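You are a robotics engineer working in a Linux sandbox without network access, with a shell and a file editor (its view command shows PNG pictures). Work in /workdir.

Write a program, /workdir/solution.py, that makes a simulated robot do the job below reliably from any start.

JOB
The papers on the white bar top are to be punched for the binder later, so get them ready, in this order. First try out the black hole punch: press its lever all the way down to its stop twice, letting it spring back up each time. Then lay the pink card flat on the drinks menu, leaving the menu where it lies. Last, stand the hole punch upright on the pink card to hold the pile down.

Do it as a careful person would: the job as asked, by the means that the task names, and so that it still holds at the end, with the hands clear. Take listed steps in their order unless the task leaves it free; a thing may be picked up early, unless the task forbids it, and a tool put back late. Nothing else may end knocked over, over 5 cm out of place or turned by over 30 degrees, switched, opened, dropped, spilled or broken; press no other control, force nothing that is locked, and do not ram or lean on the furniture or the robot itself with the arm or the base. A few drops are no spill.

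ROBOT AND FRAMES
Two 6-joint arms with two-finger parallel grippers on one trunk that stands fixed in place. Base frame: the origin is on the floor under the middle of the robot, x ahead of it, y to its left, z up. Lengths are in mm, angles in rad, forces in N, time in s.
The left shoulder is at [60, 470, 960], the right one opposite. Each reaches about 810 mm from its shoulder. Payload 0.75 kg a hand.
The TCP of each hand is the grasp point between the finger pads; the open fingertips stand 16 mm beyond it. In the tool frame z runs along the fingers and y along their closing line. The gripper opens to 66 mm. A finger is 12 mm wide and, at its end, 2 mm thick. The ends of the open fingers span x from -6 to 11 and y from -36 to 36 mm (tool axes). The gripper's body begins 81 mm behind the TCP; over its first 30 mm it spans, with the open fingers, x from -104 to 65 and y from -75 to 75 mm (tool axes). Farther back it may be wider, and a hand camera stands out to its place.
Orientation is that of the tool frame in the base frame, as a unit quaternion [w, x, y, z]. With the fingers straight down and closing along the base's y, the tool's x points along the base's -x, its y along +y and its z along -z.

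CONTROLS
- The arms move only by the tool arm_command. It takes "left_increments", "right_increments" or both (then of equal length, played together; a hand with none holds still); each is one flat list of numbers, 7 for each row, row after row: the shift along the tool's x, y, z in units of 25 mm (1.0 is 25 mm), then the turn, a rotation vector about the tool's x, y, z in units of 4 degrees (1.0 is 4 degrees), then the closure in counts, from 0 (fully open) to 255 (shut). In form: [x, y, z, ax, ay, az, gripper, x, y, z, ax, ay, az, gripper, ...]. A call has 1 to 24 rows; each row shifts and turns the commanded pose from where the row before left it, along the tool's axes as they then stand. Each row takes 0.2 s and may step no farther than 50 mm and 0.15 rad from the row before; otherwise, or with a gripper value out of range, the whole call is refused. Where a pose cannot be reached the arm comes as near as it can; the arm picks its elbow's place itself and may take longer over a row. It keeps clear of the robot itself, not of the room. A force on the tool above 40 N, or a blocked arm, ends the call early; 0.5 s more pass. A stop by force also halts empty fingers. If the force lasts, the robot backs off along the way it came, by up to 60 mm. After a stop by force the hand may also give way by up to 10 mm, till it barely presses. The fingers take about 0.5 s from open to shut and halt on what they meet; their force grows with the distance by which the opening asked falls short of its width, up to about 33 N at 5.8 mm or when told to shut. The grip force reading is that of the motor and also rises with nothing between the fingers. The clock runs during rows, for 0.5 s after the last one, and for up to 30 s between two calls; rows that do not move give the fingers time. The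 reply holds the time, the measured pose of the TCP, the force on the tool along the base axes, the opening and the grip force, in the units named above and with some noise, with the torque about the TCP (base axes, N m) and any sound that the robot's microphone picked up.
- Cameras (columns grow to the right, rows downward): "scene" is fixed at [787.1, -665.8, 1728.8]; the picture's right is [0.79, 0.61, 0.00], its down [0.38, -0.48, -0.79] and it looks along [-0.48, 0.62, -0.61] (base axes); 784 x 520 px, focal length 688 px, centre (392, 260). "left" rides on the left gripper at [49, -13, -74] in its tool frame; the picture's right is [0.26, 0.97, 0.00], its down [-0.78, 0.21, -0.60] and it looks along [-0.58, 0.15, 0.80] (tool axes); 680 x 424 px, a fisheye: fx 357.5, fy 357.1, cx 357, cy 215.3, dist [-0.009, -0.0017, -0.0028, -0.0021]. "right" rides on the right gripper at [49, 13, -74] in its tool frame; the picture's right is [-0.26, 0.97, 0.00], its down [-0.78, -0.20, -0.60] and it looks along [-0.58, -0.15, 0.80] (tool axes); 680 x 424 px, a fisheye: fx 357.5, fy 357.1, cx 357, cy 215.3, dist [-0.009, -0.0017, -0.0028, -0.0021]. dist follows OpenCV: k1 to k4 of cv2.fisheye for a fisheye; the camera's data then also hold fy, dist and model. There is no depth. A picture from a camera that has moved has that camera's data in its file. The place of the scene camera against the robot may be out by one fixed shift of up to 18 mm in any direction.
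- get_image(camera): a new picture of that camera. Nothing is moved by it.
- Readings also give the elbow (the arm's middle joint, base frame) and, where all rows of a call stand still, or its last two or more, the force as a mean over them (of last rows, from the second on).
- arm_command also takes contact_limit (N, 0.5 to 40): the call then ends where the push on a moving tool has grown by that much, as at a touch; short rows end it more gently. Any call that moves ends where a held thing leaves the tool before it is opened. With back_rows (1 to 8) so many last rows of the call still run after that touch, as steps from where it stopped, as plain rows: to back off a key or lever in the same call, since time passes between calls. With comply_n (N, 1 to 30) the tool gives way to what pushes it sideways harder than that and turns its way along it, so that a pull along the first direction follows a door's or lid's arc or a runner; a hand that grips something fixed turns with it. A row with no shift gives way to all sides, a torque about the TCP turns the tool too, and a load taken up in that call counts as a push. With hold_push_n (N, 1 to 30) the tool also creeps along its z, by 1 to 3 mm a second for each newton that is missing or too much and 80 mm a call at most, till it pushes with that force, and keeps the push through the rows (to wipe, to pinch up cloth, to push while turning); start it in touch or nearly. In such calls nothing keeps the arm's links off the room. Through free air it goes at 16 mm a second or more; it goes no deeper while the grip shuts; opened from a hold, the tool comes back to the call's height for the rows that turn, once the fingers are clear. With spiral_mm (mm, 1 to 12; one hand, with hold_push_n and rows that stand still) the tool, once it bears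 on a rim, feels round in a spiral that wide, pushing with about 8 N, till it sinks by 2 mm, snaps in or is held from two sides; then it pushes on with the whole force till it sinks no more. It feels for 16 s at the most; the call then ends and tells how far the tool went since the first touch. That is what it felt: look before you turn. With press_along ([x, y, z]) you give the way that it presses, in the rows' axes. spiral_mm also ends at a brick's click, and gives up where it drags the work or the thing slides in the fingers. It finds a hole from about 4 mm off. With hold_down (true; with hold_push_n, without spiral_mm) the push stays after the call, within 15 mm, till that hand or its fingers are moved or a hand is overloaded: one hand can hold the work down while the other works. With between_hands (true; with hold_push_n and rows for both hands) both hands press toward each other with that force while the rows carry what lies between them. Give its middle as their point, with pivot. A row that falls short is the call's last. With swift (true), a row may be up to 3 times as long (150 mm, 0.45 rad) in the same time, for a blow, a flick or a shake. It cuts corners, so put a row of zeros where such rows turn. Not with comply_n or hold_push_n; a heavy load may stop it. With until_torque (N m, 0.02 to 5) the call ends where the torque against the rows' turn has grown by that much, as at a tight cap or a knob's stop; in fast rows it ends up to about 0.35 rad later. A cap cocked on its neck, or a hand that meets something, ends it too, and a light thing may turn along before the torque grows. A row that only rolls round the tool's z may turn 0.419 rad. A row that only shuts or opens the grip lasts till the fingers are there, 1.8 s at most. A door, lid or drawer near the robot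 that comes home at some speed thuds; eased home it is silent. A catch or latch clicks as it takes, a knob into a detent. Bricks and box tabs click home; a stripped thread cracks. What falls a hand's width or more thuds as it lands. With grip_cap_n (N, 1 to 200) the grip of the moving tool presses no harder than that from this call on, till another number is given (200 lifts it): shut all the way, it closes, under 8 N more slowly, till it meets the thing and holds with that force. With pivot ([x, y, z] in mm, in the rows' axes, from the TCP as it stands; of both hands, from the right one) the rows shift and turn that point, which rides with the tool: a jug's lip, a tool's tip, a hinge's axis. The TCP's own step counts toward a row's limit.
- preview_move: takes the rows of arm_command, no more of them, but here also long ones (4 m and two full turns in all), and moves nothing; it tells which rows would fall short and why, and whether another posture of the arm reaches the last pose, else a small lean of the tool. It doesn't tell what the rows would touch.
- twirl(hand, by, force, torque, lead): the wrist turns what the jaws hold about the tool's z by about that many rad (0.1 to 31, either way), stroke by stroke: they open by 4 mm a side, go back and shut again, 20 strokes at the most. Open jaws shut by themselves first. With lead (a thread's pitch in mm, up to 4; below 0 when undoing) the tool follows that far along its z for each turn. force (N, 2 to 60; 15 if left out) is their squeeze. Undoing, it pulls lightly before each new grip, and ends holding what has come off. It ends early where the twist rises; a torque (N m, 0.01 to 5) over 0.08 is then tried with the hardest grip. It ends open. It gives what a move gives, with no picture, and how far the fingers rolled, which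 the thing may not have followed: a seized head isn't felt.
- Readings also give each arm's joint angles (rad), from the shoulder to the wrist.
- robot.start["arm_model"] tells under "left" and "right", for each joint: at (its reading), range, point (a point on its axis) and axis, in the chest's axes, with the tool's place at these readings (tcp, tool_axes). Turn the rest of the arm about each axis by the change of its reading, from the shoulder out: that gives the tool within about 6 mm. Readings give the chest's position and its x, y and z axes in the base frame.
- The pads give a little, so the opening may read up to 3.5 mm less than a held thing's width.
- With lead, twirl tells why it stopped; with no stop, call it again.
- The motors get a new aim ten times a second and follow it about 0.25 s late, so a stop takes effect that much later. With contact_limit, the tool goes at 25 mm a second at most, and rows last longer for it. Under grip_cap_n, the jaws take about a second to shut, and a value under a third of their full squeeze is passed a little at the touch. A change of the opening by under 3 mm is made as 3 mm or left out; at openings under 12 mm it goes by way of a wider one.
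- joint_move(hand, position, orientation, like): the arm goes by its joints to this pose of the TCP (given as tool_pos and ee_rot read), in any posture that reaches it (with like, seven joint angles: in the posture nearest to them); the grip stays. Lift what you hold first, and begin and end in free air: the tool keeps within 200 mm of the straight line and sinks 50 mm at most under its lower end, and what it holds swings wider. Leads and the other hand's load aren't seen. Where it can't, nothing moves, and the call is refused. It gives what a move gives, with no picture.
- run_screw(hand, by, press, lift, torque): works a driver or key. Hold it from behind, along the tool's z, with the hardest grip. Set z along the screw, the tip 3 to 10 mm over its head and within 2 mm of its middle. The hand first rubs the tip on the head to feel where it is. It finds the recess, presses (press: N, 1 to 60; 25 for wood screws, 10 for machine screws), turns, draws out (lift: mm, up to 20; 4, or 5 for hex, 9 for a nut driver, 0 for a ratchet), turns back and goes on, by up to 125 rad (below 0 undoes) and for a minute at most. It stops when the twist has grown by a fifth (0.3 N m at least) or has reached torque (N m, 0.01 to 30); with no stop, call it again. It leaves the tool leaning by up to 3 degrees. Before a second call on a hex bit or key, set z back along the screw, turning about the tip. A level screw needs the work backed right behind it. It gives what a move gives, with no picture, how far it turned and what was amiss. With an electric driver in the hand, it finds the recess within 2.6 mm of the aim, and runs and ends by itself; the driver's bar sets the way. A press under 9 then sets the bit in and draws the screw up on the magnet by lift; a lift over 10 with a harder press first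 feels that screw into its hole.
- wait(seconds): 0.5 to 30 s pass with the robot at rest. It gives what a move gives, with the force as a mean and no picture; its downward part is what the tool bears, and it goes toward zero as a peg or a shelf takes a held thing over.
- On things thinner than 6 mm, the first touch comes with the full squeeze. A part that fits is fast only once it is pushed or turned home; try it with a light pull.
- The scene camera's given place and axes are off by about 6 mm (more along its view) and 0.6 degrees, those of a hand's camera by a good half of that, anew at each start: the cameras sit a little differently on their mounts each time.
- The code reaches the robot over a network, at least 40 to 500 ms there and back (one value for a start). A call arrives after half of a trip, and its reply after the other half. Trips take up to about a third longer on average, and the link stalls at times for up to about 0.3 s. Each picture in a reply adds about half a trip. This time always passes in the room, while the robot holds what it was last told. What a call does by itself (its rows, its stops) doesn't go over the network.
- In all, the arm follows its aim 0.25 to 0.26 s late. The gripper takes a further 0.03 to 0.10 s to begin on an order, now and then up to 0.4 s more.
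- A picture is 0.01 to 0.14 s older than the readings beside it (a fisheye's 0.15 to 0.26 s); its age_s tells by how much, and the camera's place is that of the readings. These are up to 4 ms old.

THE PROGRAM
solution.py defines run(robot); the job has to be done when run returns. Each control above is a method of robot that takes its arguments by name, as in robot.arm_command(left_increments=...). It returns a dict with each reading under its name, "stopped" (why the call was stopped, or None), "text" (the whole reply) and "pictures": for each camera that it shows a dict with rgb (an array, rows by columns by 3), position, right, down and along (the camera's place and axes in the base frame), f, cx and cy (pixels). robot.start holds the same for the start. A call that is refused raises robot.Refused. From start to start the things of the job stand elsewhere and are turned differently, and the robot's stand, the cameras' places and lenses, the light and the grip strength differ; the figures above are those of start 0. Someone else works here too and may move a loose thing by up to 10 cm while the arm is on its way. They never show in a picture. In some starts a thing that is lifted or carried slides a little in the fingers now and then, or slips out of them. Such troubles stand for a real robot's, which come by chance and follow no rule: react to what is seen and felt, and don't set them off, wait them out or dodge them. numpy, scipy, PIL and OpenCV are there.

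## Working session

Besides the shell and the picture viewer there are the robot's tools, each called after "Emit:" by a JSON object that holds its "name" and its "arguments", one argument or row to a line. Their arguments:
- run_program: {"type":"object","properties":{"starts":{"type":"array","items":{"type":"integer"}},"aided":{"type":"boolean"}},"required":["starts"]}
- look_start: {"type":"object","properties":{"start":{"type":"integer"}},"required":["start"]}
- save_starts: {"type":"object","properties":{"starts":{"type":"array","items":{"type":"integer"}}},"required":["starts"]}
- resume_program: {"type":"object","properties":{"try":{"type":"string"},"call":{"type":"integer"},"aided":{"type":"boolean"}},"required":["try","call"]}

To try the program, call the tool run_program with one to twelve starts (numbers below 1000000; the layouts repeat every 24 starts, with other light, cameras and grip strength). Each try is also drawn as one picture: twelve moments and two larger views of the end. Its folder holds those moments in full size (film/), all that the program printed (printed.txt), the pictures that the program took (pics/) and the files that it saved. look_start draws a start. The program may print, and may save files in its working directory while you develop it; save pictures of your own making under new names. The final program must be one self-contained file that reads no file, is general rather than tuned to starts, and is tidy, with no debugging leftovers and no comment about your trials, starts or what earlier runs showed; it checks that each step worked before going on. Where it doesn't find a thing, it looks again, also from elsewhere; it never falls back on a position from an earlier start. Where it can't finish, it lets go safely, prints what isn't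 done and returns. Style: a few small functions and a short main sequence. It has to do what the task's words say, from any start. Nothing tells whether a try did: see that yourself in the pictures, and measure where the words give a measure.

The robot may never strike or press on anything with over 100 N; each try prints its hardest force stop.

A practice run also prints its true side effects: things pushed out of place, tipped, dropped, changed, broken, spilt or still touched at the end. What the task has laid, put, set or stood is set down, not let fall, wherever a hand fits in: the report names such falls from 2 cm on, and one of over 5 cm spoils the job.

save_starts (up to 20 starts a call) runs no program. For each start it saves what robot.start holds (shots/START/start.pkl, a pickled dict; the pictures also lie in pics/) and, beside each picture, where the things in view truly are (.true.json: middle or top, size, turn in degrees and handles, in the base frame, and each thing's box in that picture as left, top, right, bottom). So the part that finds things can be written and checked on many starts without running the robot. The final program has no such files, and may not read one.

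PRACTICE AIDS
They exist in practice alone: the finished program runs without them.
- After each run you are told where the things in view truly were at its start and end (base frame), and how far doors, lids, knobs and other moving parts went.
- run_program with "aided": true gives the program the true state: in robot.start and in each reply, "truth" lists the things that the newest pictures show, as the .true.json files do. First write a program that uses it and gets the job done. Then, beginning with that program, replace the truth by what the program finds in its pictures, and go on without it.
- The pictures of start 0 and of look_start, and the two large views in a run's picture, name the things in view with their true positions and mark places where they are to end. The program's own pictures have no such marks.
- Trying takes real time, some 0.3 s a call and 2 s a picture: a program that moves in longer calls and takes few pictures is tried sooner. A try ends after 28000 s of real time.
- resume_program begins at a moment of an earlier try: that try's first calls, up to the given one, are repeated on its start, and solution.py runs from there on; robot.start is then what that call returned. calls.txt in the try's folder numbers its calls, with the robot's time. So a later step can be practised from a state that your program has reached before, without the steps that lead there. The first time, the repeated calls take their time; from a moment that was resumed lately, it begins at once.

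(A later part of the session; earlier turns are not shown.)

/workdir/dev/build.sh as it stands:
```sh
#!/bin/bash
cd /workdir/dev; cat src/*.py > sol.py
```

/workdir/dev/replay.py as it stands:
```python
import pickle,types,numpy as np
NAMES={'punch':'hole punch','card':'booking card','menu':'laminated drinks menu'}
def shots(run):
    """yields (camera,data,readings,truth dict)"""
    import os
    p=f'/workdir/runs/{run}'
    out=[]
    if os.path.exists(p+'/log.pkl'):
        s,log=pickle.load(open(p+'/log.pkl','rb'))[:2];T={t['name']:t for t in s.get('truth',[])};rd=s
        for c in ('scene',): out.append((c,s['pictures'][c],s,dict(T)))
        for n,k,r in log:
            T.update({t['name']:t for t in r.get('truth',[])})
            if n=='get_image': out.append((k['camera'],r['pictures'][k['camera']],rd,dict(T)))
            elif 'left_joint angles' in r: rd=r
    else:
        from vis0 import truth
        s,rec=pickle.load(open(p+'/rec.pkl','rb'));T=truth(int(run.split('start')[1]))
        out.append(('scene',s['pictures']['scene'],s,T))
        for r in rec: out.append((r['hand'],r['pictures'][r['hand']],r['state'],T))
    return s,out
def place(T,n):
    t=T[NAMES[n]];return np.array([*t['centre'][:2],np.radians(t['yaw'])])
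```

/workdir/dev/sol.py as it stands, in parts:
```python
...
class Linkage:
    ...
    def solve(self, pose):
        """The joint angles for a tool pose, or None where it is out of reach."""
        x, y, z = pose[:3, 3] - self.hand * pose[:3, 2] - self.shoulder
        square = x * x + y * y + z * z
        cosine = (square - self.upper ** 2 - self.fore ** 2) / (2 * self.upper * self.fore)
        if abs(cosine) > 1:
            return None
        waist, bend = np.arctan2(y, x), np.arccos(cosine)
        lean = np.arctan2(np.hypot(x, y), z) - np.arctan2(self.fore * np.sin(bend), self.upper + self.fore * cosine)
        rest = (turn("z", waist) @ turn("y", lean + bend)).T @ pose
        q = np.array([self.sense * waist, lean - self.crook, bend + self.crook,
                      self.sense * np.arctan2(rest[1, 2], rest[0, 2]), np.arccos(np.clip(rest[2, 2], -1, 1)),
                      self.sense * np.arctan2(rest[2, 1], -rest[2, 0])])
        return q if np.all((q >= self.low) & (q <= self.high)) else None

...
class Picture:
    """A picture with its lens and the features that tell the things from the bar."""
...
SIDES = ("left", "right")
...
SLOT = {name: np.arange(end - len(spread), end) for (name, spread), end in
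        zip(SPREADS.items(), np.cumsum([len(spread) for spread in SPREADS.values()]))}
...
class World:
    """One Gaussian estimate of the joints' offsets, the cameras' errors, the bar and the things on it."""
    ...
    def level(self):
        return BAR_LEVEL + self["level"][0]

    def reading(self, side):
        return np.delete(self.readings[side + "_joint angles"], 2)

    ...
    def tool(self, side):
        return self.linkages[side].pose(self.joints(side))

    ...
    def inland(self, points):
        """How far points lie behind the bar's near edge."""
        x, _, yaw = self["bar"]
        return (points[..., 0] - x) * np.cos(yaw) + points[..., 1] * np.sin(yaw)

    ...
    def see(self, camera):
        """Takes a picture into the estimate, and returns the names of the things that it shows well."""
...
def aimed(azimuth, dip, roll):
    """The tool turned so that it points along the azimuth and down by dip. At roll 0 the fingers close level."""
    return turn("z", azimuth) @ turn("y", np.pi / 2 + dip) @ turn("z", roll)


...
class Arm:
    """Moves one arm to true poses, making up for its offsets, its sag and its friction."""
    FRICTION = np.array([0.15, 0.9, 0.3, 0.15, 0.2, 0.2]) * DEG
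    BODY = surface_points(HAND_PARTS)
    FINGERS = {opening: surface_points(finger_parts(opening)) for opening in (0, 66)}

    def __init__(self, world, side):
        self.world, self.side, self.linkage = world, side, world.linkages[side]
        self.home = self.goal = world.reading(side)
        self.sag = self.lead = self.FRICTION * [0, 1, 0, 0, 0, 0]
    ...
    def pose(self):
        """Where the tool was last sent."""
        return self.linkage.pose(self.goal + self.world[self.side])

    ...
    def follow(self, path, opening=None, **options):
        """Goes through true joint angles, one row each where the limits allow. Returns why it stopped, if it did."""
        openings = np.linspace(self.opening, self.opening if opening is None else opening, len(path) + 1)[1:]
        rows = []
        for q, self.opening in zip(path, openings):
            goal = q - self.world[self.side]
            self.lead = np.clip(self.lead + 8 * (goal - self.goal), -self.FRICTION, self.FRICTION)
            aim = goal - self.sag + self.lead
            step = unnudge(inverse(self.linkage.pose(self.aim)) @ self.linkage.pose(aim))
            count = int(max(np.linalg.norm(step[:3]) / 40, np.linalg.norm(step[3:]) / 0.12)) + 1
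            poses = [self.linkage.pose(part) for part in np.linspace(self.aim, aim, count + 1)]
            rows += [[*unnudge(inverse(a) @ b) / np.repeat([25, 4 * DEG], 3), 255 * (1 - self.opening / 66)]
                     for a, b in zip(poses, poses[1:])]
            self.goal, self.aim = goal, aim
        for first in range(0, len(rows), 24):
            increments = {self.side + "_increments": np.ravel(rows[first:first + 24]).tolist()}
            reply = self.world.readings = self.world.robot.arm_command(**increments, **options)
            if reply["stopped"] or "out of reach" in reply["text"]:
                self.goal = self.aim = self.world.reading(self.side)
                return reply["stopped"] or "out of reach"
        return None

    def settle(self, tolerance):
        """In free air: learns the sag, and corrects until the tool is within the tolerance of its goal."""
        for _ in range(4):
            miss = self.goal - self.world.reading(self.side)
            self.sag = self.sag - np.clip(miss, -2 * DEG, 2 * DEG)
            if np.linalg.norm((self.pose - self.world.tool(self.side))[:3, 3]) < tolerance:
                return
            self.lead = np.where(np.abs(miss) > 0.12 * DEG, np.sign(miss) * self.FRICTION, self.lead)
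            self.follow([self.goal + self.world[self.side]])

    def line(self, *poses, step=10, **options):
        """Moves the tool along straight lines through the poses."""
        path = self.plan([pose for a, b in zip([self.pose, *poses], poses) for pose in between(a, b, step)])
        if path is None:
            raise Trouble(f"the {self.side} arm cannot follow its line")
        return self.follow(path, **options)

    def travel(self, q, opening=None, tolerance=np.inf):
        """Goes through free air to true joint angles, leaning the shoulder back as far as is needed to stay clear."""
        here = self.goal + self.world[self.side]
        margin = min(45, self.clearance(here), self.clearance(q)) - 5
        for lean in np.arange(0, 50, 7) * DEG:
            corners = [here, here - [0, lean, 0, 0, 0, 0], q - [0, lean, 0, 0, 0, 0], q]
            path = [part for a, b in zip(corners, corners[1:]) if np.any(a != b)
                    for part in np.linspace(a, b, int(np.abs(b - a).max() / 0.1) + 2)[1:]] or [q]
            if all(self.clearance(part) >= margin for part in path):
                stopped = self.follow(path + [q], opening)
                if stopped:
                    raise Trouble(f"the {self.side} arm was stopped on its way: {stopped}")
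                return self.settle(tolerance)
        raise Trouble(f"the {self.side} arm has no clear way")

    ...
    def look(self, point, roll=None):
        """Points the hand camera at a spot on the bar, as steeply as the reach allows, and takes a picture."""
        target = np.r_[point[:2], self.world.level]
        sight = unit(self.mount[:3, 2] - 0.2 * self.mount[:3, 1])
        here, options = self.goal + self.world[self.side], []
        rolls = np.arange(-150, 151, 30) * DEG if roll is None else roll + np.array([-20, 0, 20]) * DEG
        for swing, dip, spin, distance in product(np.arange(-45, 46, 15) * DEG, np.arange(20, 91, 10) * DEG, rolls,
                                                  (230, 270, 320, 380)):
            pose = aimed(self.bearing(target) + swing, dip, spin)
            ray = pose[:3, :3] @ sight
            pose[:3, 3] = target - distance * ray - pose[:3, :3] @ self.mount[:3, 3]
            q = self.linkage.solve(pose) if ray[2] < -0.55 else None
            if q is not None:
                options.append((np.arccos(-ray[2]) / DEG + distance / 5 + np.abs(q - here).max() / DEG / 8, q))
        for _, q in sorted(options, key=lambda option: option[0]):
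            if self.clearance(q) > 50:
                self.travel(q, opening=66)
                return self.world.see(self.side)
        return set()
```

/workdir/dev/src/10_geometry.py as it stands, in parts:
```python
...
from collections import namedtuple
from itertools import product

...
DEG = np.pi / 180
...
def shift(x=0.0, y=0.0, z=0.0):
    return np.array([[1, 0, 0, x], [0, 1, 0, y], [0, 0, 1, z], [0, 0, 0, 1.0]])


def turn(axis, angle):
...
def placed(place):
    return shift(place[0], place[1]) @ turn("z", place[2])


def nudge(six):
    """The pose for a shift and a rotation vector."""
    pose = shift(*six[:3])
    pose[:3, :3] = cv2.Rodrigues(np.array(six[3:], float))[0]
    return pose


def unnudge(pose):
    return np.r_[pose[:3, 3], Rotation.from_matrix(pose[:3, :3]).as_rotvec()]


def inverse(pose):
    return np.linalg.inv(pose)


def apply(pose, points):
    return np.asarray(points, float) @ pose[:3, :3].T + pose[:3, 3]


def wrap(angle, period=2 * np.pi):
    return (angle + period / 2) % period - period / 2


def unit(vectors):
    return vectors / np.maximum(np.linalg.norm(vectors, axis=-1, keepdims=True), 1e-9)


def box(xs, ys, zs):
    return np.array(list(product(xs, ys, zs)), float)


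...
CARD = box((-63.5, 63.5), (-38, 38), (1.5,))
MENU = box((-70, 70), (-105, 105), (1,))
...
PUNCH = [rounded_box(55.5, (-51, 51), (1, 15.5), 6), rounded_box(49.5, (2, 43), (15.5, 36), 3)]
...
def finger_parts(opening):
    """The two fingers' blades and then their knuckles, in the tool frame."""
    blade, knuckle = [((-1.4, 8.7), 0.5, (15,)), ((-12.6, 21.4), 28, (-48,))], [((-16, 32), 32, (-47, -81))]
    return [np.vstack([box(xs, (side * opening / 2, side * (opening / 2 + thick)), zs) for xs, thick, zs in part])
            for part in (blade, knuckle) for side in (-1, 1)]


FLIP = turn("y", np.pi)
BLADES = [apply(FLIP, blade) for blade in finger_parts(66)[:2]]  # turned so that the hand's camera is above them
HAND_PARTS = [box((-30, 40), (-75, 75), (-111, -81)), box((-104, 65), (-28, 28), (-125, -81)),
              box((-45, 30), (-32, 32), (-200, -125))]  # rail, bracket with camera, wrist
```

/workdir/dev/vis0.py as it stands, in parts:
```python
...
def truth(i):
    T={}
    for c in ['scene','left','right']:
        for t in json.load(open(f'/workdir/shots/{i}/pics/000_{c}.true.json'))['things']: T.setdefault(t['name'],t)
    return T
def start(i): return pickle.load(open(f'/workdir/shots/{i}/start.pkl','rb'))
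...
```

```bash
cd /workdir/dev; cat > src/50_motion.py <<'EOF'


# ------------------------------------------------------------------------------------------ motion

class Trouble(Exception):
    """A step cannot be done as planned."""


def aimed(azimuth, dip, roll):
    """The tool turned so that it points along the azimuth and down by dip. At roll 0 the fingers close level."""
    return turn("z", azimuth) @ turn("y", np.pi / 2 + dip) @ turn("z", roll)


def tip_at(point, attitude):
    """The tool's pose with the shut fingertips at a point."""
    return shift(*point) @ attitude @ shift(*-TIP)


def raised(pose, height):
    return shift(z=height) @ pose


def along(poses, step=10, turn_step=4 * DEG):
    """Poses in small steps on the straight lines through the given ones."""
    chain = [poses[0]]
    for a, b in zip(poses, poses[1:]):
        twist = unnudge(inverse(a) @ b)
        count = int(max(np.linalg.norm(twist[:3]) / step, np.linalg.norm(twist[3:]) / turn_step)) + 1
        chain += [a @ nudge(twist * (i + 1) / count) for i in range(count)]
    return chain


def surface_points(parts, count):
    return np.vstack([np.unique(np.linspace(part[:, None], part[None], count).reshape(-1, 3), axis=0) for part in parts])


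class Arm:
    """Moves one arm to true poses, making up for its offsets, its sag and its friction."""
    FRICTION = np.array([0.15, 0.9, 0.3, 0.15, 0.2, 0.2]) * DEG
    HAND = surface_points(HAND_PARTS, 3)
    FINGERS = {opening: surface_points(finger_parts(opening), 4) for opening in (0, 66)}

    def __init__(self, world, side):
        self.world, self.side, self.linkage = world, side, world.linkages[side]
        self.home = self.goal = self.aim = world.reading(side)
        self.sag = self.lead = self.FRICTION * [0, 1, 0, 0, 0, 0]
        self.opening = 66
        self.mount = inverse(self.linkage.pose(self.home)) @ Picture(world.readings, side).given

    @property
    def pose(self):
        """Where the tool was last sent."""
        return self.linkage.pose(self.goal + self.world[self.side])

    @property
    def tip(self):
        """Where the shut fingertips are."""
        return apply(self.world.tool(self.side), TIP)

    def bearing(self, point):
        return np.arctan2(*(point[:2] - self.linkage.shoulder[:2])[::-1])

    def clearance(self, q, fingers=66, punch=PUNCH, bar=True):
        """The least distance of the arm from the bar and these parts of the punch. fingers is their opening, or None."""
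        points = self.HAND if fingers is None else np.vstack([self.HAND, self.FINGERS[fingers]])
        links = np.vstack(self.linkage.links(q))
        radii = np.r_[np.zeros(len(points)), np.full(len(links), 35)]
        points = np.vstack([apply(self.linkage.pose(q), points), links])
        gaps = [np.column_stack([points[:, 2] - self.world.level, -self.world.inland(points)])] * bar
        if "punch" in self.world.found:
            local = apply(inverse(self.world.frame("punch")), points)
            gaps += [np.maximum(part.min(0) - local, local - part.max(0)) for part in punch]
        return min((np.linalg.norm(np.maximum(gap, 0), axis=1) + np.minimum(gap.max(1), 0) - radii).min() for gap in gaps)

    def solve(self, poses, leap=np.inf):
        """The joint angles for a chain of poses, or None if it is out of reach."""
        path = []
        for pose in poses:
            path.append(self.linkage.solve(pose))
            if path[-1] is None or len(path) > 1 and np.abs(path[-1] - path[-2]).max() > leap:
                return None
        return np.array(path)

    def strain(self, poses):
        """A cost for coming near the joints' limits in these poses; infinite if one is out of reach."""
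        path = self.solve(poses)
        if path is None:
            return np.inf
        return 4 * np.exp(-np.minimum(path - self.linkage.low, self.linkage.high - path).min(0) / (10 * DEG)).sum()

    def passes(self, poses, margin, **checks):
        """Whether the straight lines through the poses are in reach and clear by the margin."""
        path = self.solve(along(poses, 20, 8 * DEG), 40 * DEG)
        return path is not None and all(self.clearance(q, **checks) >= margin for q in path[::-1])

    def follow(self, path, opening=None, **options):
        """Goes through true joint angles, one row each where the limits allow. Returns why it stopped, if it did."""
        openings = np.linspace(self.opening, self.opening if opening is None else opening, len(path) + 1)[1:]
        rows = []
        for q, self.opening in zip(path, openings):
            goal = q - self.world[self.side]
            self.lead = np.clip(self.lead + 8 * (goal - self.goal), -self.FRICTION, self.FRICTION)
            aim = goal - self.sag + self.lead
            step = unnudge(inverse(self.linkage.pose(self.aim)) @ self.linkage.pose(aim))
            count = int(max(np.linalg.norm(step[:3]) / 40, np.linalg.norm(step[3:]) / 0.12)) + 1
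            poses = [self.linkage.pose(part) for part in np.linspace(self.aim, aim, count + 1)]
            rows += [[*unnudge(inverse(a) @ b) / np.repeat([25, 4 * DEG], 3), 255 * (1 - self.opening / 66)]
                     for a, b in zip(poses, poses[1:])]
            self.goal, self.aim = goal, aim
        for first in range(0, len(rows), 24):
            increments = {self.side + "_increments": np.ravel(rows[first:first + 24]).tolist()}
            reply = self.world.readings = self.world.robot.arm_command(**increments, **options)
            if reply["stopped"] or "out of reach" in reply["text"]:
                self.goal = self.aim = self.world.reading(self.side)
                return reply["stopped"] or "out of reach"
        return None

    def settle(self, tolerance):
        """In free air: learns the sag, and corrects until the tool is within the tolerance of its goal."""
        for _ in range(4):
            miss = self.goal - self.world.reading(self.side)
            self.sag = self.sag - np.clip(miss, -2 * DEG, 2 * DEG)
            if np.linalg.norm((self.pose - self.world.tool(self.side))[:3, 3]) < tolerance:
                return
            self.lead = np.where(np.abs(miss) > 0.12 * DEG, np.sign(miss) * self.FRICTION, self.lead)
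            self.follow([self.goal + self.world[self.side]])

    def line(self, *poses, step=10, **options):
        """Moves the tool along straight lines through the poses."""
        path = self.solve(along([self.pose, *poses], step)[1:], 40 * DEG)
        stopped = "out of reach" if path is None else self.follow(path, **options)
        if stopped:
            raise Trouble(f"the {self.side} arm stopped: {stopped}")

    def grip(self, opening):
        """Opens or shuts the fingers where they are, and returns their width."""
        self.opening = opening
        self.follow([self.goal + self.world[self.side]] * 3)
        return self.world.readings[self.side + "_width"]

    def travel(self, q, opening=66):
        """Goes through free air to true joint angles, leaning the shoulder back as far as is needed to stay clear."""
        here = self.goal + self.world[self.side]
        margin = min(45, self.clearance(here), self.clearance(q)) - 5
        for lean in np.arange(0, 57, 7) * DEG:
            corners = [here, here - [0, lean, 0, 0, 0, 0], q - [0, lean, 0, 0, 0, 0], q]
            path = [part for a, b in zip(corners, corners[1:]) if np.any(a != b)
                    for part in np.linspace(a, b, int(np.abs(b - a).max() / 0.1) + 2)[1:]] or [q]
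            if all(self.clearance(part) >= margin for part in path):
                stopped = self.follow(path + [q], opening)
                if stopped:
                    raise Trouble(f"the {self.side} arm stopped on its way: {stopped}")
                return self.settle(np.inf)
        raise Trouble(f"the {self.side} arm has no clear way")

    def park(self):
        rest = self.home - [0, 8 * DEG, 0, 0, 0, 0]
        if np.abs(self.goal - rest).max() > 10 * DEG:
            self.travel(rest + self.world[self.side])

    def look(self, point, roll=None):
        """Points the hand camera at a spot on the bar, as steeply as the reach allows, and takes a picture."""
        target = np.r_[point[:2], self.world.level]
        sight = unit(self.mount[:3, 2] - 0.2 * self.mount[:3, 1])
        here, options = self.goal + self.world[self.side], []
        rolls = np.arange(-150, 151, 30) * DEG if roll is None else roll + np.array([-20, 0, 20]) * DEG
        for swing, dip, spin, distance in product(np.arange(-45, 46, 15) * DEG, np.arange(20, 91, 10) * DEG, rolls,
                                                  (230, 270, 320, 380)):
            pose = aimed(self.bearing(target) + swing, dip, spin)
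            ray = pose[:3, :3] @ sight
            pose[:3, 3] = target - distance * ray - pose[:3, :3] @ self.mount[:3, 3]
            q = self.linkage.solve(pose) if ray[2] < -0.55 else None
            if q is not None:
                options.append((np.arccos(-ray[2]) / DEG + distance / 5 + np.abs(q - here).max() / DEG / 8, q))
        for _, q in sorted(options, key=lambda option: option[0]):
            if self.clearance(q) > 50:
                self.travel(q)
                return self.world.see(self.side)
        return set()
EOF
cat > src/60_plans.py <<'EOF'


# ------------------------------------------------------------------------------------------- plans
# A planner yields plans, the best first: an arm and the poses that its tool goes through.

def ranked(options):
    """Of options (cost, arm, poses, ...): those in reach, the cheapest first and without their cost."""
    rated = [(cost + arm.strain(poses), arm, poses, *rest) for cost, arm, poses, *rest in options]
    return (option[1:] for option in sorted(rated, key=lambda option: option[0]) if option[0] < np.inf)


def first(plans, purpose):
    plan = next(plans, None)
    if plan is None:
        raise Trouble(f"no way to {purpose}")
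    return plan


def gap(shape, place, other_shape, other_place):
    """The distance between the footprints of two things, by their separating axes; below 0 where they overlap."""
    a, b = apply(placed(place), shape)[:, :2], apply(placed(other_place), other_shape)[:, :2]
    angles = np.add.outer([place[2], other_place[2]], np.arange(4) * np.pi / 2).ravel()
    axes = np.array([np.cos(angles), np.sin(angles)])
    return ((a @ axes).min(0) - (b @ axes).max(0)).max()


def fingertip_attitudes(arm, point):
    """Ways to hold the hand for work with the shut fingertips, each with a cost."""
    for swing, dip, roll in product((0, -25, 25), (65, 55, 45, 38, 32), (0, -40, 40, -90, 90)):
        yield abs(swing) / 25 + (65 - dip) / 8 + abs(roll) / 40, aimed(arm.bearing(point) + swing * DEG, dip * DEG, roll * DEG)


def plan_press(world, arms):
    """Poses: above the lever, just over it, with the lever at its stop, and as far beyond that as the arm may push."""
    hinge = world.frame("punch") @ shift(*HINGE)
    up, down = apply(hinge, HANDLE - HINGE), apply(hinge @ turn("x", STROKE), HANDLE - HINGE)
    points = [up + [0, 0, 60], up + [0, 0, 8], down, down - [0, 0, 35]]
    options = [(cost, arm, [tip_at(point, attitude) for point in points])
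               for arm in arms for cost, attitude in fingertip_attitudes(arm, up)]
    return ((arm, poses) for arm, poses in ranked(options)
            if arm.passes(poses[:1], 25) and arm.passes(poses[:3], 15, fingers=None))


def reach_out(world, place):
    """How far the card sticks out from its middle towards the bar's edge."""
    return world.inland(place[:2]) - world.inland(apply(placed(place), CARD)).min()


def plan_slide(world, arms, short):
    """Poses: above the card, then on it along a way that ends short of where it juts out enough to be pinched."""
    card, inward = world["card"], placed(world["bar"])[:3, 0]
    depth = max(CARD_HOLD, reach_out(world, card) - 40)
    on_menu = gap(CARD, card, MENU, world["menu"]) < 0
    for aside in sorted(range(-240, 241, 20), key=abs):
        corner = card + [0, aside, 0]
        end = corner - inward * (world.inland(corner[:2]) - depth)
        for way in ([card, end], [card, corner, end]):
            places = np.vstack([np.linspace(a, b, 10) for a, b in zip(way, way[1:])])
            room = [min(gap(CARD, place, MENU, world["menu"]) + 200 * on_menu,
                        gap(CARD, place, PUNCH[0], world["punch"])) for place in places]
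            if min(room) < min(room[0] - 2, 15) or gap(CARD, end, MENU, world["menu"]) < (20 if short else 5):
                continue
            if next(plan_pinch(world, arms, end), None) is None:
                break
            stops = [card] + [place + inward * max(depth + short - world.inland(place[:2]), 0) for place in way[1:]]
            points = [np.r_[place[:2], world.level + CARD_THICK] + 8 * inward for place in stops]
            options = [(cost, arm, [tip_at(point, attitude) for point in [points[0] + [0, 0, 70], *points]])
                       for arm in arms for cost, attitude in fingertip_attitudes(arm, np.mean(points, 0))]
            yield from ((arm, poses) for arm, poses in ranked(options)
                        if arm.passes(poses[:1], 25) and arm.passes(poses, 15, fingers=None)
                        and arm.passes([raised(pose, -12) for pose in poses[1:]], 8, fingers=0, bar=False))


def plan_pinch(world, arms, place):
    """Poses for a card that juts out: before it, at it, and lifted. Only where it can then be laid on the menu."""
    edge, card = shift(z=world.level + CARD_THICK / 2) @ placed(world["bar"]), raised(placed(place), world.level)
    middle, options = apply(inverse(edge), card[:3, 3]), []
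    for azimuth, aside, roll in product(range(-50, 51, 10), range(-60, 61, 6), (-90, 90)):
        pose = edge @ tip_at([-6 - abs(azimuth) / 10, middle[1] + aside, 0], aimed(azimuth * DEG, 0, roll * DEG))
        pads = apply(inverse(card) @ pose, TIP + box((-4, 4), (0,), (0, -13)))
        askew = abs(apply(inverse(pose), card[:3, 3])[0] - TIP[0])
        if np.all(np.abs(pads[:, :2]) < CARD.max(0)[:2]) and askew < 25:
            poses = [pose @ shift(z=-60), pose, raised(pitched(pose, inverse(pose) @ card), CARD_LIFT)]
            options += [(askew / 5 + abs(azimuth) / 30, arm, poses) for arm in arms]
    for arm, poses in ranked(options):
        if (arm.passes(poses[:1], 20) and arm.passes(poses[:2], 12, fingers=None) and arm.passes(poses[1:], 8, fingers=None)
                and next(plan_lay(world, arm, poses[2], inverse(poses[1]) @ card), None)):
            yield arm, poses


def pitched(pose, hold):
    """A level tool turned nose down about the far end of the card that it holds, until the hand clears the bar."""
    far = apply(hold, CARD)[:, 2].max()
    angle = np.arctan2(75, far + 81) + np.arcsin(18 / np.hypot(75, far + 81))
    return pose @ shift(z=far) @ turn("x", angle * -np.sign(pose[2, 1]) * -1) @ shift(z=-far)


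def plan_lay(world, arm, start, hold):
    """Poses for a held card: above the menu, touching it, let down on the lower fingertip, drawn back, and clear."""
    menu, options = raised(world.frame("menu"), MENU_THICK), []
    card = apply(hold, CARD)
    inside = np.arange(-30, 15)[np.all(np.abs(apply(inverse(hold), box((TIP[0],), (0,), range(-30, 15)))[:, :2]) < CARD.max(0)[:2], 1)]
    near = inside.min(initial=5)
    for yaw, shunt in product(range(0, 360, 15), (-12, -35, 12)):
        target = menu @ placed([0, shunt, yaw * DEG])
        beyond = (np.abs(apply(placed([0, shunt, yaw * DEG]), CARD)) - MENU.max(0))[:, :2].max()
        flat = target @ inverse(hold)
        azimuth, roll = np.arctan2(flat[1, 2], flat[0, 2]), np.sign(start[2, 1]) * np.pi / 2
        touch = pitched(flat, hold)
        for dip in (55, 47, 40):
            attitude = aimed(azimuth, dip * DEG, roll)
            under = [np.r_[apply(flat, [TIP[0], 0, z])[:2], menu[2, 3] + 4] for z in (near + 7, near - 22)]
            low, back = (tip_at(point + attitude[:3, 1] * np.sign(roll) * LAY_OPENING / 2, attitude) for point in under)
            cost = (55 - dip) / 6 + max(beyond + 8, 0) / 3 + abs(shunt + 12) / 12
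            options.append((cost, arm, [raised(touch, CARD_LIFT), touch, low, back, raised(back, 60)]))
    return ((arm, poses) for arm, poses in ranked(options)
            if arm.passes(poses, 9, fingers=None) and arm.passes([start, poses[0]], 12, fingers=0))


def lever_grips():
    """Poses in the punch's frame for pinching the lever by its faces, each with a cost."""
    for swing, roll, extra in product(range(-60, 61, 15), (-90, 90), (3, 6, 9)):
        pose = shift(*LEVER_GRIP) @ turn("x", -LEVER_SLOPE) @ aimed((90 + swing) * DEG, extra * DEG, roll * DEG)
        yield (swing / 25) ** 2 + extra / 3, shift(x=0.3 * swing) @ pose @ shift(x=-TIP[0])


def plan_lift(world, arms, place):
    """Poses for the punch: before its lever, pinching it, and lifted. Only where it can then be stood on the card."""
    frame = raised(placed(place), world.level)
    options = [(cost, arm, [frame @ grip @ shift(z=-65), frame @ grip, raised(frame @ grip, PUNCH_LIFT)])
               for cost, grip in lever_grips() for arm in arms]
    return ((arm, poses) for arm, poses in ranked(options) if arm.passes(poses, 9, fingers=None, punch=[])
            and next(plan_stand(world, arm, poses[2], inverse(poses[1]) @ frame), None))


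def plan_stand(world, arm, start, hold):
    """Poses for the held punch: above the card, standing on it, and drawn back."""
    card, options = raised(world.frame("card"), MENU_THICK + CARD_THICK), []
    for yaw, shunt in product(range(0, 360, 10), (0, -12, 12)):
        pose = card @ placed([shunt, 0, yaw * DEG]) @ inverse(hold)
        swing = np.linalg.norm(unnudge(inverse(start) @ pose)[3:]) / DEG
        cost = swing / 40 + abs(wrap(yaw, 90)) / 30 + abs(shunt) / 4
        options.append((cost, arm, [raised(pose, PUNCH_LIFT), pose, pose @ shift(z=-65)]))
    return ((arm, poses) for arm, poses in islice(ranked(options), 25)
            if arm.passes([start, *poses], 9, fingers=None, punch=[]))


def pushed(place, contact, motion):
    """The places that the punch goes through when a fingertip that does not slip pushes it at a point of its own."""
    places = [np.array(place)]
    for _ in range(10):
        arm = placed([0, 0, places[-1][2]])[:2, :2] @ contact
        lever = np.array([-arm[1], arm[0]])
        force = np.linalg.solve(np.eye(2) + np.outer(lever, lever) / FOOT_RADIUS ** 2, motion / 10)
        places.append(places[-1] + [*force, lever @ force / FOOT_RADIUS ** 2])
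    return places


def awkwardness(world, arms, place):
    """Roughly how far a wrist would have to stretch to take the punch from a place to the card."""
    def stretch(arm):
        azimuths = place[2] + np.array([55, 90, 125]) * DEG
        wrists = place[:2] - 220 * np.column_stack([np.cos(azimuths), np.sin(azimuths)])
        to_card = np.linalg.norm(world["card"][:2] - arm.linkage.shoulder[:2]) - 755
        return np.linalg.norm(wrists - arm.linkage.shoulder[:2], axis=1).min() + 20 * max(to_card, 0)

    return min(stretch(arm) for arm in arms)


def plan_nudge(world, arms):
    """Poses for turning the punch by a push near a corner: above, beside it, pushed, drawn back and above again."""
    place, options = world["punch"], []
    frame, room = raised(placed(place), world.level), min(gap(PUNCH[0], place, MENU, world["menu"]) - 2, 25)
    for face, end, slant, length in product(range(4), (-1, 1), (0, 25, 45), (45, 70)):
        inward = turn("z", face * np.pi / 2)[:3, :3]
        half = np.abs(inward.T @ PUNCH[0].max(0))
        contact = inward @ [-half[0], end * (half[1] - 14), 7]
        push = frame[:3, :3] @ inward @ [np.cos(slant * DEG), end * np.sin(slant * DEG), 0]
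        places = pushed(place, contact[:2], length * push[:2])
        if min(gap(PUNCH[0], p, MENU, world["menu"]) for p in places) < room or world.inland(places[-1][:2]) < 70:
            continue
        touch, normal = apply(frame, contact), frame[:3, :3] @ inward[:, 0]
        points = [touch - 18 * normal, touch, touch + length * push, touch + (length - 14) * push]
        gain = awkwardness(world, arms, place) - awkwardness(world, arms, places[-1])
        for arm in arms if gain > 5 else []:
            for cost, attitude in fingertip_attitudes(arm, touch):
                poses = [tip_at(point, attitude) for point in points]
                poses = [poses[0] @ shift(z=-90), *poses, poses[-1] @ shift(z=-90)]
                options.append((cost / 3 - gain / 8 + slant / 30, arm, poses, places[-1]))
    return ((arm, poses, end) for arm, poses, end in ranked(options)
            if arm.passes(poses[:1], 15) and arm.passes(poses, 12, fingers=None, punch=[])
            and arm.passes(poses[:2], 6, fingers=0, bar=False) and arm.passes(poses[2:3], 2, fingers=0, punch=PUNCH[1:]))
EOF
python - <<'EOF'
p='src/10_geometry.py';s=open(p).read()
s=s.replace("from itertools import product","from itertools import islice, product")
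s=s.replace('''FLIP = turn''','''HINGE, HANDLE, STROKE = np.array([0, 29, 34.0]), np.array([0, -33, 70.5]), 16 * DEG
LEVER_GRIP, LEVER_SLOPE = (0, -27, 64), 12.5 * DEG
FOOT_RADIUS = 60  # how far from the punch's middle its friction on the bar acts
CARD_THICK, MENU_THICK = 1.5, 1.0
CARD_HOLD, CARD_LIFT, PUNCH_LIFT, LAY_OPENING = 13, 14, 22, 44
TIP = np.array([3.6, 0, 15])
FLIP = turn''')
open(p,'w').write(s)
p='src/60_plans.py';s=open(p).read()
s=s.replace("angle * -np.sign(pose[2, 1]) * -1","angle * np.sign(pose[2, 1])")
open(p,'w').write(s)
EOF
./build.sh
cat > t_plan.py <<'EOF'
import sys,time
from sol import *
from replay import *
from vis0 import start,truth
np.set_printoptions(suppress=True,linewidth=200,precision=0)
def make(i,rng=None):
    s=start(i);T=truth(i);w=World(types.SimpleNamespace(start=s))
    for n in NAMES: w.mean[SLOT[n]]=place(T,n);w.found.add(n)
    w.mean[SLOT['bar']]=[380 if i%24 in (18,21) else 331,0,0]
    return w,[Arm(w,h) for h in SIDES]
def att(p): return f'az{np.arctan2(p[1,2],p[0,2])/DEG:.0f} dip{-np.arcsin(p[2,2])/DEG:.0f}'
def simulate(w,arms):
    o=[]
    try:
        a,P=first(plan_press(w,arms),'press');o.append(f'press {a.side[0]} {att(P[1])}')
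        for short in (14,0):
            a,P=first(plan_slide(w,arms,short),'slide');d=(P[-1]-P[1])[:2,3];w.mean[SLOT['card'][:2]]+=d
            if short: o.append(f'slide {a.side[0]} {att(P[1])} {d} n{len(P)-2}')
        a,P=first(plan_pinch(w,arms,w['card']),'pinch');hold=inverse(P[1])@w.frame('card');o.append(f'pinch {a.side[0]} {att(P[1])} lift {att(P[2])}')
        a,P=first(plan_lay(w,a,P[2],hold),'lay');o.append(f'lay {att(P[2])}')
        far=apply(hold,CARD)[:,2].max();ang=-np.arcsin(P[1][2,2]);C=P[1]@shift(z=far)@turn('x',-ang*np.sign(P[1][2,1]))@shift(z=-far)@hold
        w.mean[SLOT['card']]=[C[0,3],C[1,3],np.arctan2(C[1,0],C[0,0])];o[-1]+=f' {(inverse(w.frame("menu"))@C)[:2,3]} yaw{wrap(w["card"][2]-w["menu"][2],np.pi)/DEG:.0f}'
        for k in range(7):
            pl=next(plan_lift(w,arms,w['punch']),None)
            if pl: break
            a,P,e=first(plan_nudge(w,arms),'nudge');o.append(f'nudge {a.side[0]} {(e-w["punch"])/[1,1,DEG]}');w.mean[SLOT['punch']]=e
        a,P=pl;o.append(f'lift {a.side[0]} {att(P[1])} sw{wrap(np.arctan2(P[1][1,2],P[1][0,2])-w["punch"][2]-np.pi/2)/DEG:.0f}')
        a,P=first(plan_stand(w,a,P[2],inverse(P[1])@w.frame('punch')),'stand');o.append(f'stand {att(P[1])}')
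    except (Trouble,TypeError) as e: o.append('FAIL '+str(e))
    return o
if __name__=='__main__':
    for i in (map(int,sys.argv[1:]) if sys.argv[1:] else range(24)):
        t=time.time();print(i,' | '.join(simulate(*make(i))),round(time.time()-t,1),flush=True)
EOF
export OMP_NUM_THREADS=1 OPENBLAS_NUM_THREADS=1; timeout 550 python t_plan.py
```

```text
0 press l az-36 dip55 | slide r az28 dip65 [-93.   0.] n1 | pinch r az0 dip-0 lift az0 dip28 | lay az22 dip55 [ -0. -12.] yaw45 | lift l az-16 dip15 sw16 | stand az-30 dip15 0.5
1 press l az-22 dip45 | slide r az38 dip65 [-73.   0.] n1 | pinch r az0 dip-0 lift az0 dip24 | lay az19 dip40 [  0. -12.] yaw-60 | lift l az22 dip16 sw0 | stand az1 dip16 0.4
2 press l az-22 dip65 | slide r az33 dip65 [-94.   0.] n1 | pinch r az10 dip-0 lift az10 dip26 | lay az30 dip47 [  0. -12.] yaw75 | nudge l [ -2.  32. -33.] | lift l az55 dip18 sw-47 | stand az-7 dip18 1.3
3 press l az-19 dip65 | slide r az37 dip65 [-93.   0.] n1 | pinch r az0 dip-0 lift az0 dip25 | lay az46 dip55 [  0. -12.] yaw0 | lift l az-38 dip15 sw-16 | stand az-70 dip15 0.4
4 press l az-15 dip55 | slide r az39 dip65 [-17.   0.] n1 | pinch r az0 dip-0 lift az0 dip24 | lay az16 dip55 [ -0. -12.] yaw-30 | lift l az-66 dip16 sw0 | stand az-72 dip16 0.4
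5 press l az-25 dip65 | slide r az30 dip65 [-57.   0.] n1 | pinch r az0 dip-0 lift az0 dip29 | lay az66 dip55 [ -0. -12.] yaw75 | nudge l [  1.  33. -33.] | lift l az66 dip17 sw-31 | stand az-16 dip17 1.3
6 press l az-37 dip65 | slide r az38 dip65 [-31.   0.] n1 | pinch r az0 dip-0 lift az0 dip24 | lay az27 dip55 [  0. -12.] yaw-30 | lift l az11 dip16 sw0 | stand az-17 dip16 0.4
7 press l az-46 dip32 | slide r az18 dip65 [-86.   0.] n1 | pinch r az0 dip-0 lift az0 dip25 | lay az-35 dip55 [ -0. -12.] yaw-75 | lift r az88 dip15 sw-16 | stand az84 dip15 0.4
8 press l az-33 dip65 | slide r az37 dip65 [-54.   0.] n1 | pinch r az0 dip-0 lift az0 dip29 | lay az67 dip55 [  0. -12.] yaw0 | lift l az5 dip16 sw0 | stand az-6 dip16 0.4
9 press l az-29 dip38 | slide r az23 dip65 [-69.   0.] n1 | pinch r az0 dip-0 lift az0 dip24 | lay az18 dip55 [  0. -12.] yaw-0 | nudge l [-29. -14.  33.] | nudge l [-35.  -2.  32.] | lift l az-100 dip17 sw31 | stand az-71 dip17 2.3
10 press l az-32 dip55 | slide r az19 dip65 [-145.    0.] n1 | pinch r az-10 dip-0 lift az-10 dip26 | lay az24 dip55 [  0. -12.] yaw60 | lift l az41 dip18 sw-47 | stand az-56 dip18 0.5
11 press l az-41 dip65 | slide r az20 dip65 [-81.   0.] n1 | pinch r az-10 dip-0 lift az-10 dip24 | lay az18 dip55 [ -0. -12.] yaw90 | lift r az80 dip15 sw-16 | stand az77 dip15 0.4
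12 press l az-24 dip65 | slide r az35 dip65 [-18.   0.] n1 | pinch r az0 dip-0 lift az0 dip24 | lay az-0 dip55 [  0. -12.] yaw-75 | lift l az11 dip15 sw16 | stand az-21 dip15 0.4
13 press l az-31 dip65 | slide r az29 dip55 [-231.  -20.] n1 | pinch r az0 dip-0 lift az0 dip27 | lay az13 dip55 [  0. -12.] yaw-60 | lift l az50 dip18 sw-47 | stand az-10 dip18 0.4
14 press l az-15 dip65 | slide r az23 dip65 [-144.    0.] n1 | pinch r az0 dip-0 lift az0 dip24 | lay az20 dip47 [  0. -12.] yaw-90 | lift l az-89 dip15 sw16 | stand az-83 dip15 0.4
15 press l az-24 dip45 | slide r az33 dip65 [-187.    0.] n1 | pinch r az0 dip-0 lift az0 dip29 | lay az69 dip55 [  0. -12.] yaw75 | nudge l [-31. -11.  33.] | nudge l [-20. -26.  33.] | lift l az-88 dip18 sw47 | stand az-80 dip18 2.3
16 press l az-31 dip65 | slide r az27 dip65 [-21.   0.] n1 | pinch r az0 dip-0 lift az0 dip29 | lay az31 dip55 [  0. -12.] yaw0 | lift l az-105 dip15 sw16 | stand az-80 dip15 0.4
17 press l az-41 dip55 | slide r az31 dip45 [-247.    0.] n1 | pinch r az0 dip-0 lift az0 dip26 | lay az18 dip55 [  0. -12.] yaw-75 | lift r az85 dip18 sw-47 | stand az76 dip18 0.4
18 press l az-34 dip65 | slide r az39 dip55 [-89.   0.] n1 | pinch r az0 dip-0 lift az0 dip24 | lay az37 dip40 [  0. -35.] yaw0 | lift l az30 dip15 sw-16 | stand az1 dip15 0.4
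19 press l az-26 dip65 | slide r az35 dip65 [-20.   0.] n1 | pinch r az0 dip-0 lift az0 dip26 | lay az62 dip47 [ -0. -12.] yaw75 | lift l az-118 dip18 sw47 | stand az-69 dip18 0.5
20 press l az-41 dip45 | slide r az7 dip65 [-30.   0.] n1 | pinch r az-30 dip-0 lift az-30 dip24 | lay az-3 dip55 [  0. -12.] yaw75 | nudge r [-28.  17. -33.] | nudge l [-37. -41. -23.] | lift r az103 dip17 sw-31 | stand az67 dip17 2.0
21 press l az-41 dip45 | slide r az15 dip65 [-98.   0.] n1 | pinch r az0 dip-0 lift az0 dip28 | lay az15 dip55 [ -0. -12.] yaw0 | nudge r [-32.   4. -33.] | nudge l [  6. -37. -31.] | lift r az103 dip18 sw-47 | stand az87 dip18 1.8
22 press l az-47 dip65 | slide r az29 dip65 [-169.    0.] n1 | pinch r az0 dip-0 lift az0 dip30 | lay az60 dip55 [ -0. -12.] yaw75 | lift r az43 dip15 sw-16 | stand az-3 dip15 0.5
23 press l az-39 dip38 | slide r az5 dip65 [-55.   0.] n1 | pinch r az-20 dip-0 lift az-20 dip25 | lay az23 dip55 [  0. -12.] yaw60 | nudge l [-35.   4.  32.] | lift l az-111 dip17 sw31 | stand az-91 dip17 1.3
```

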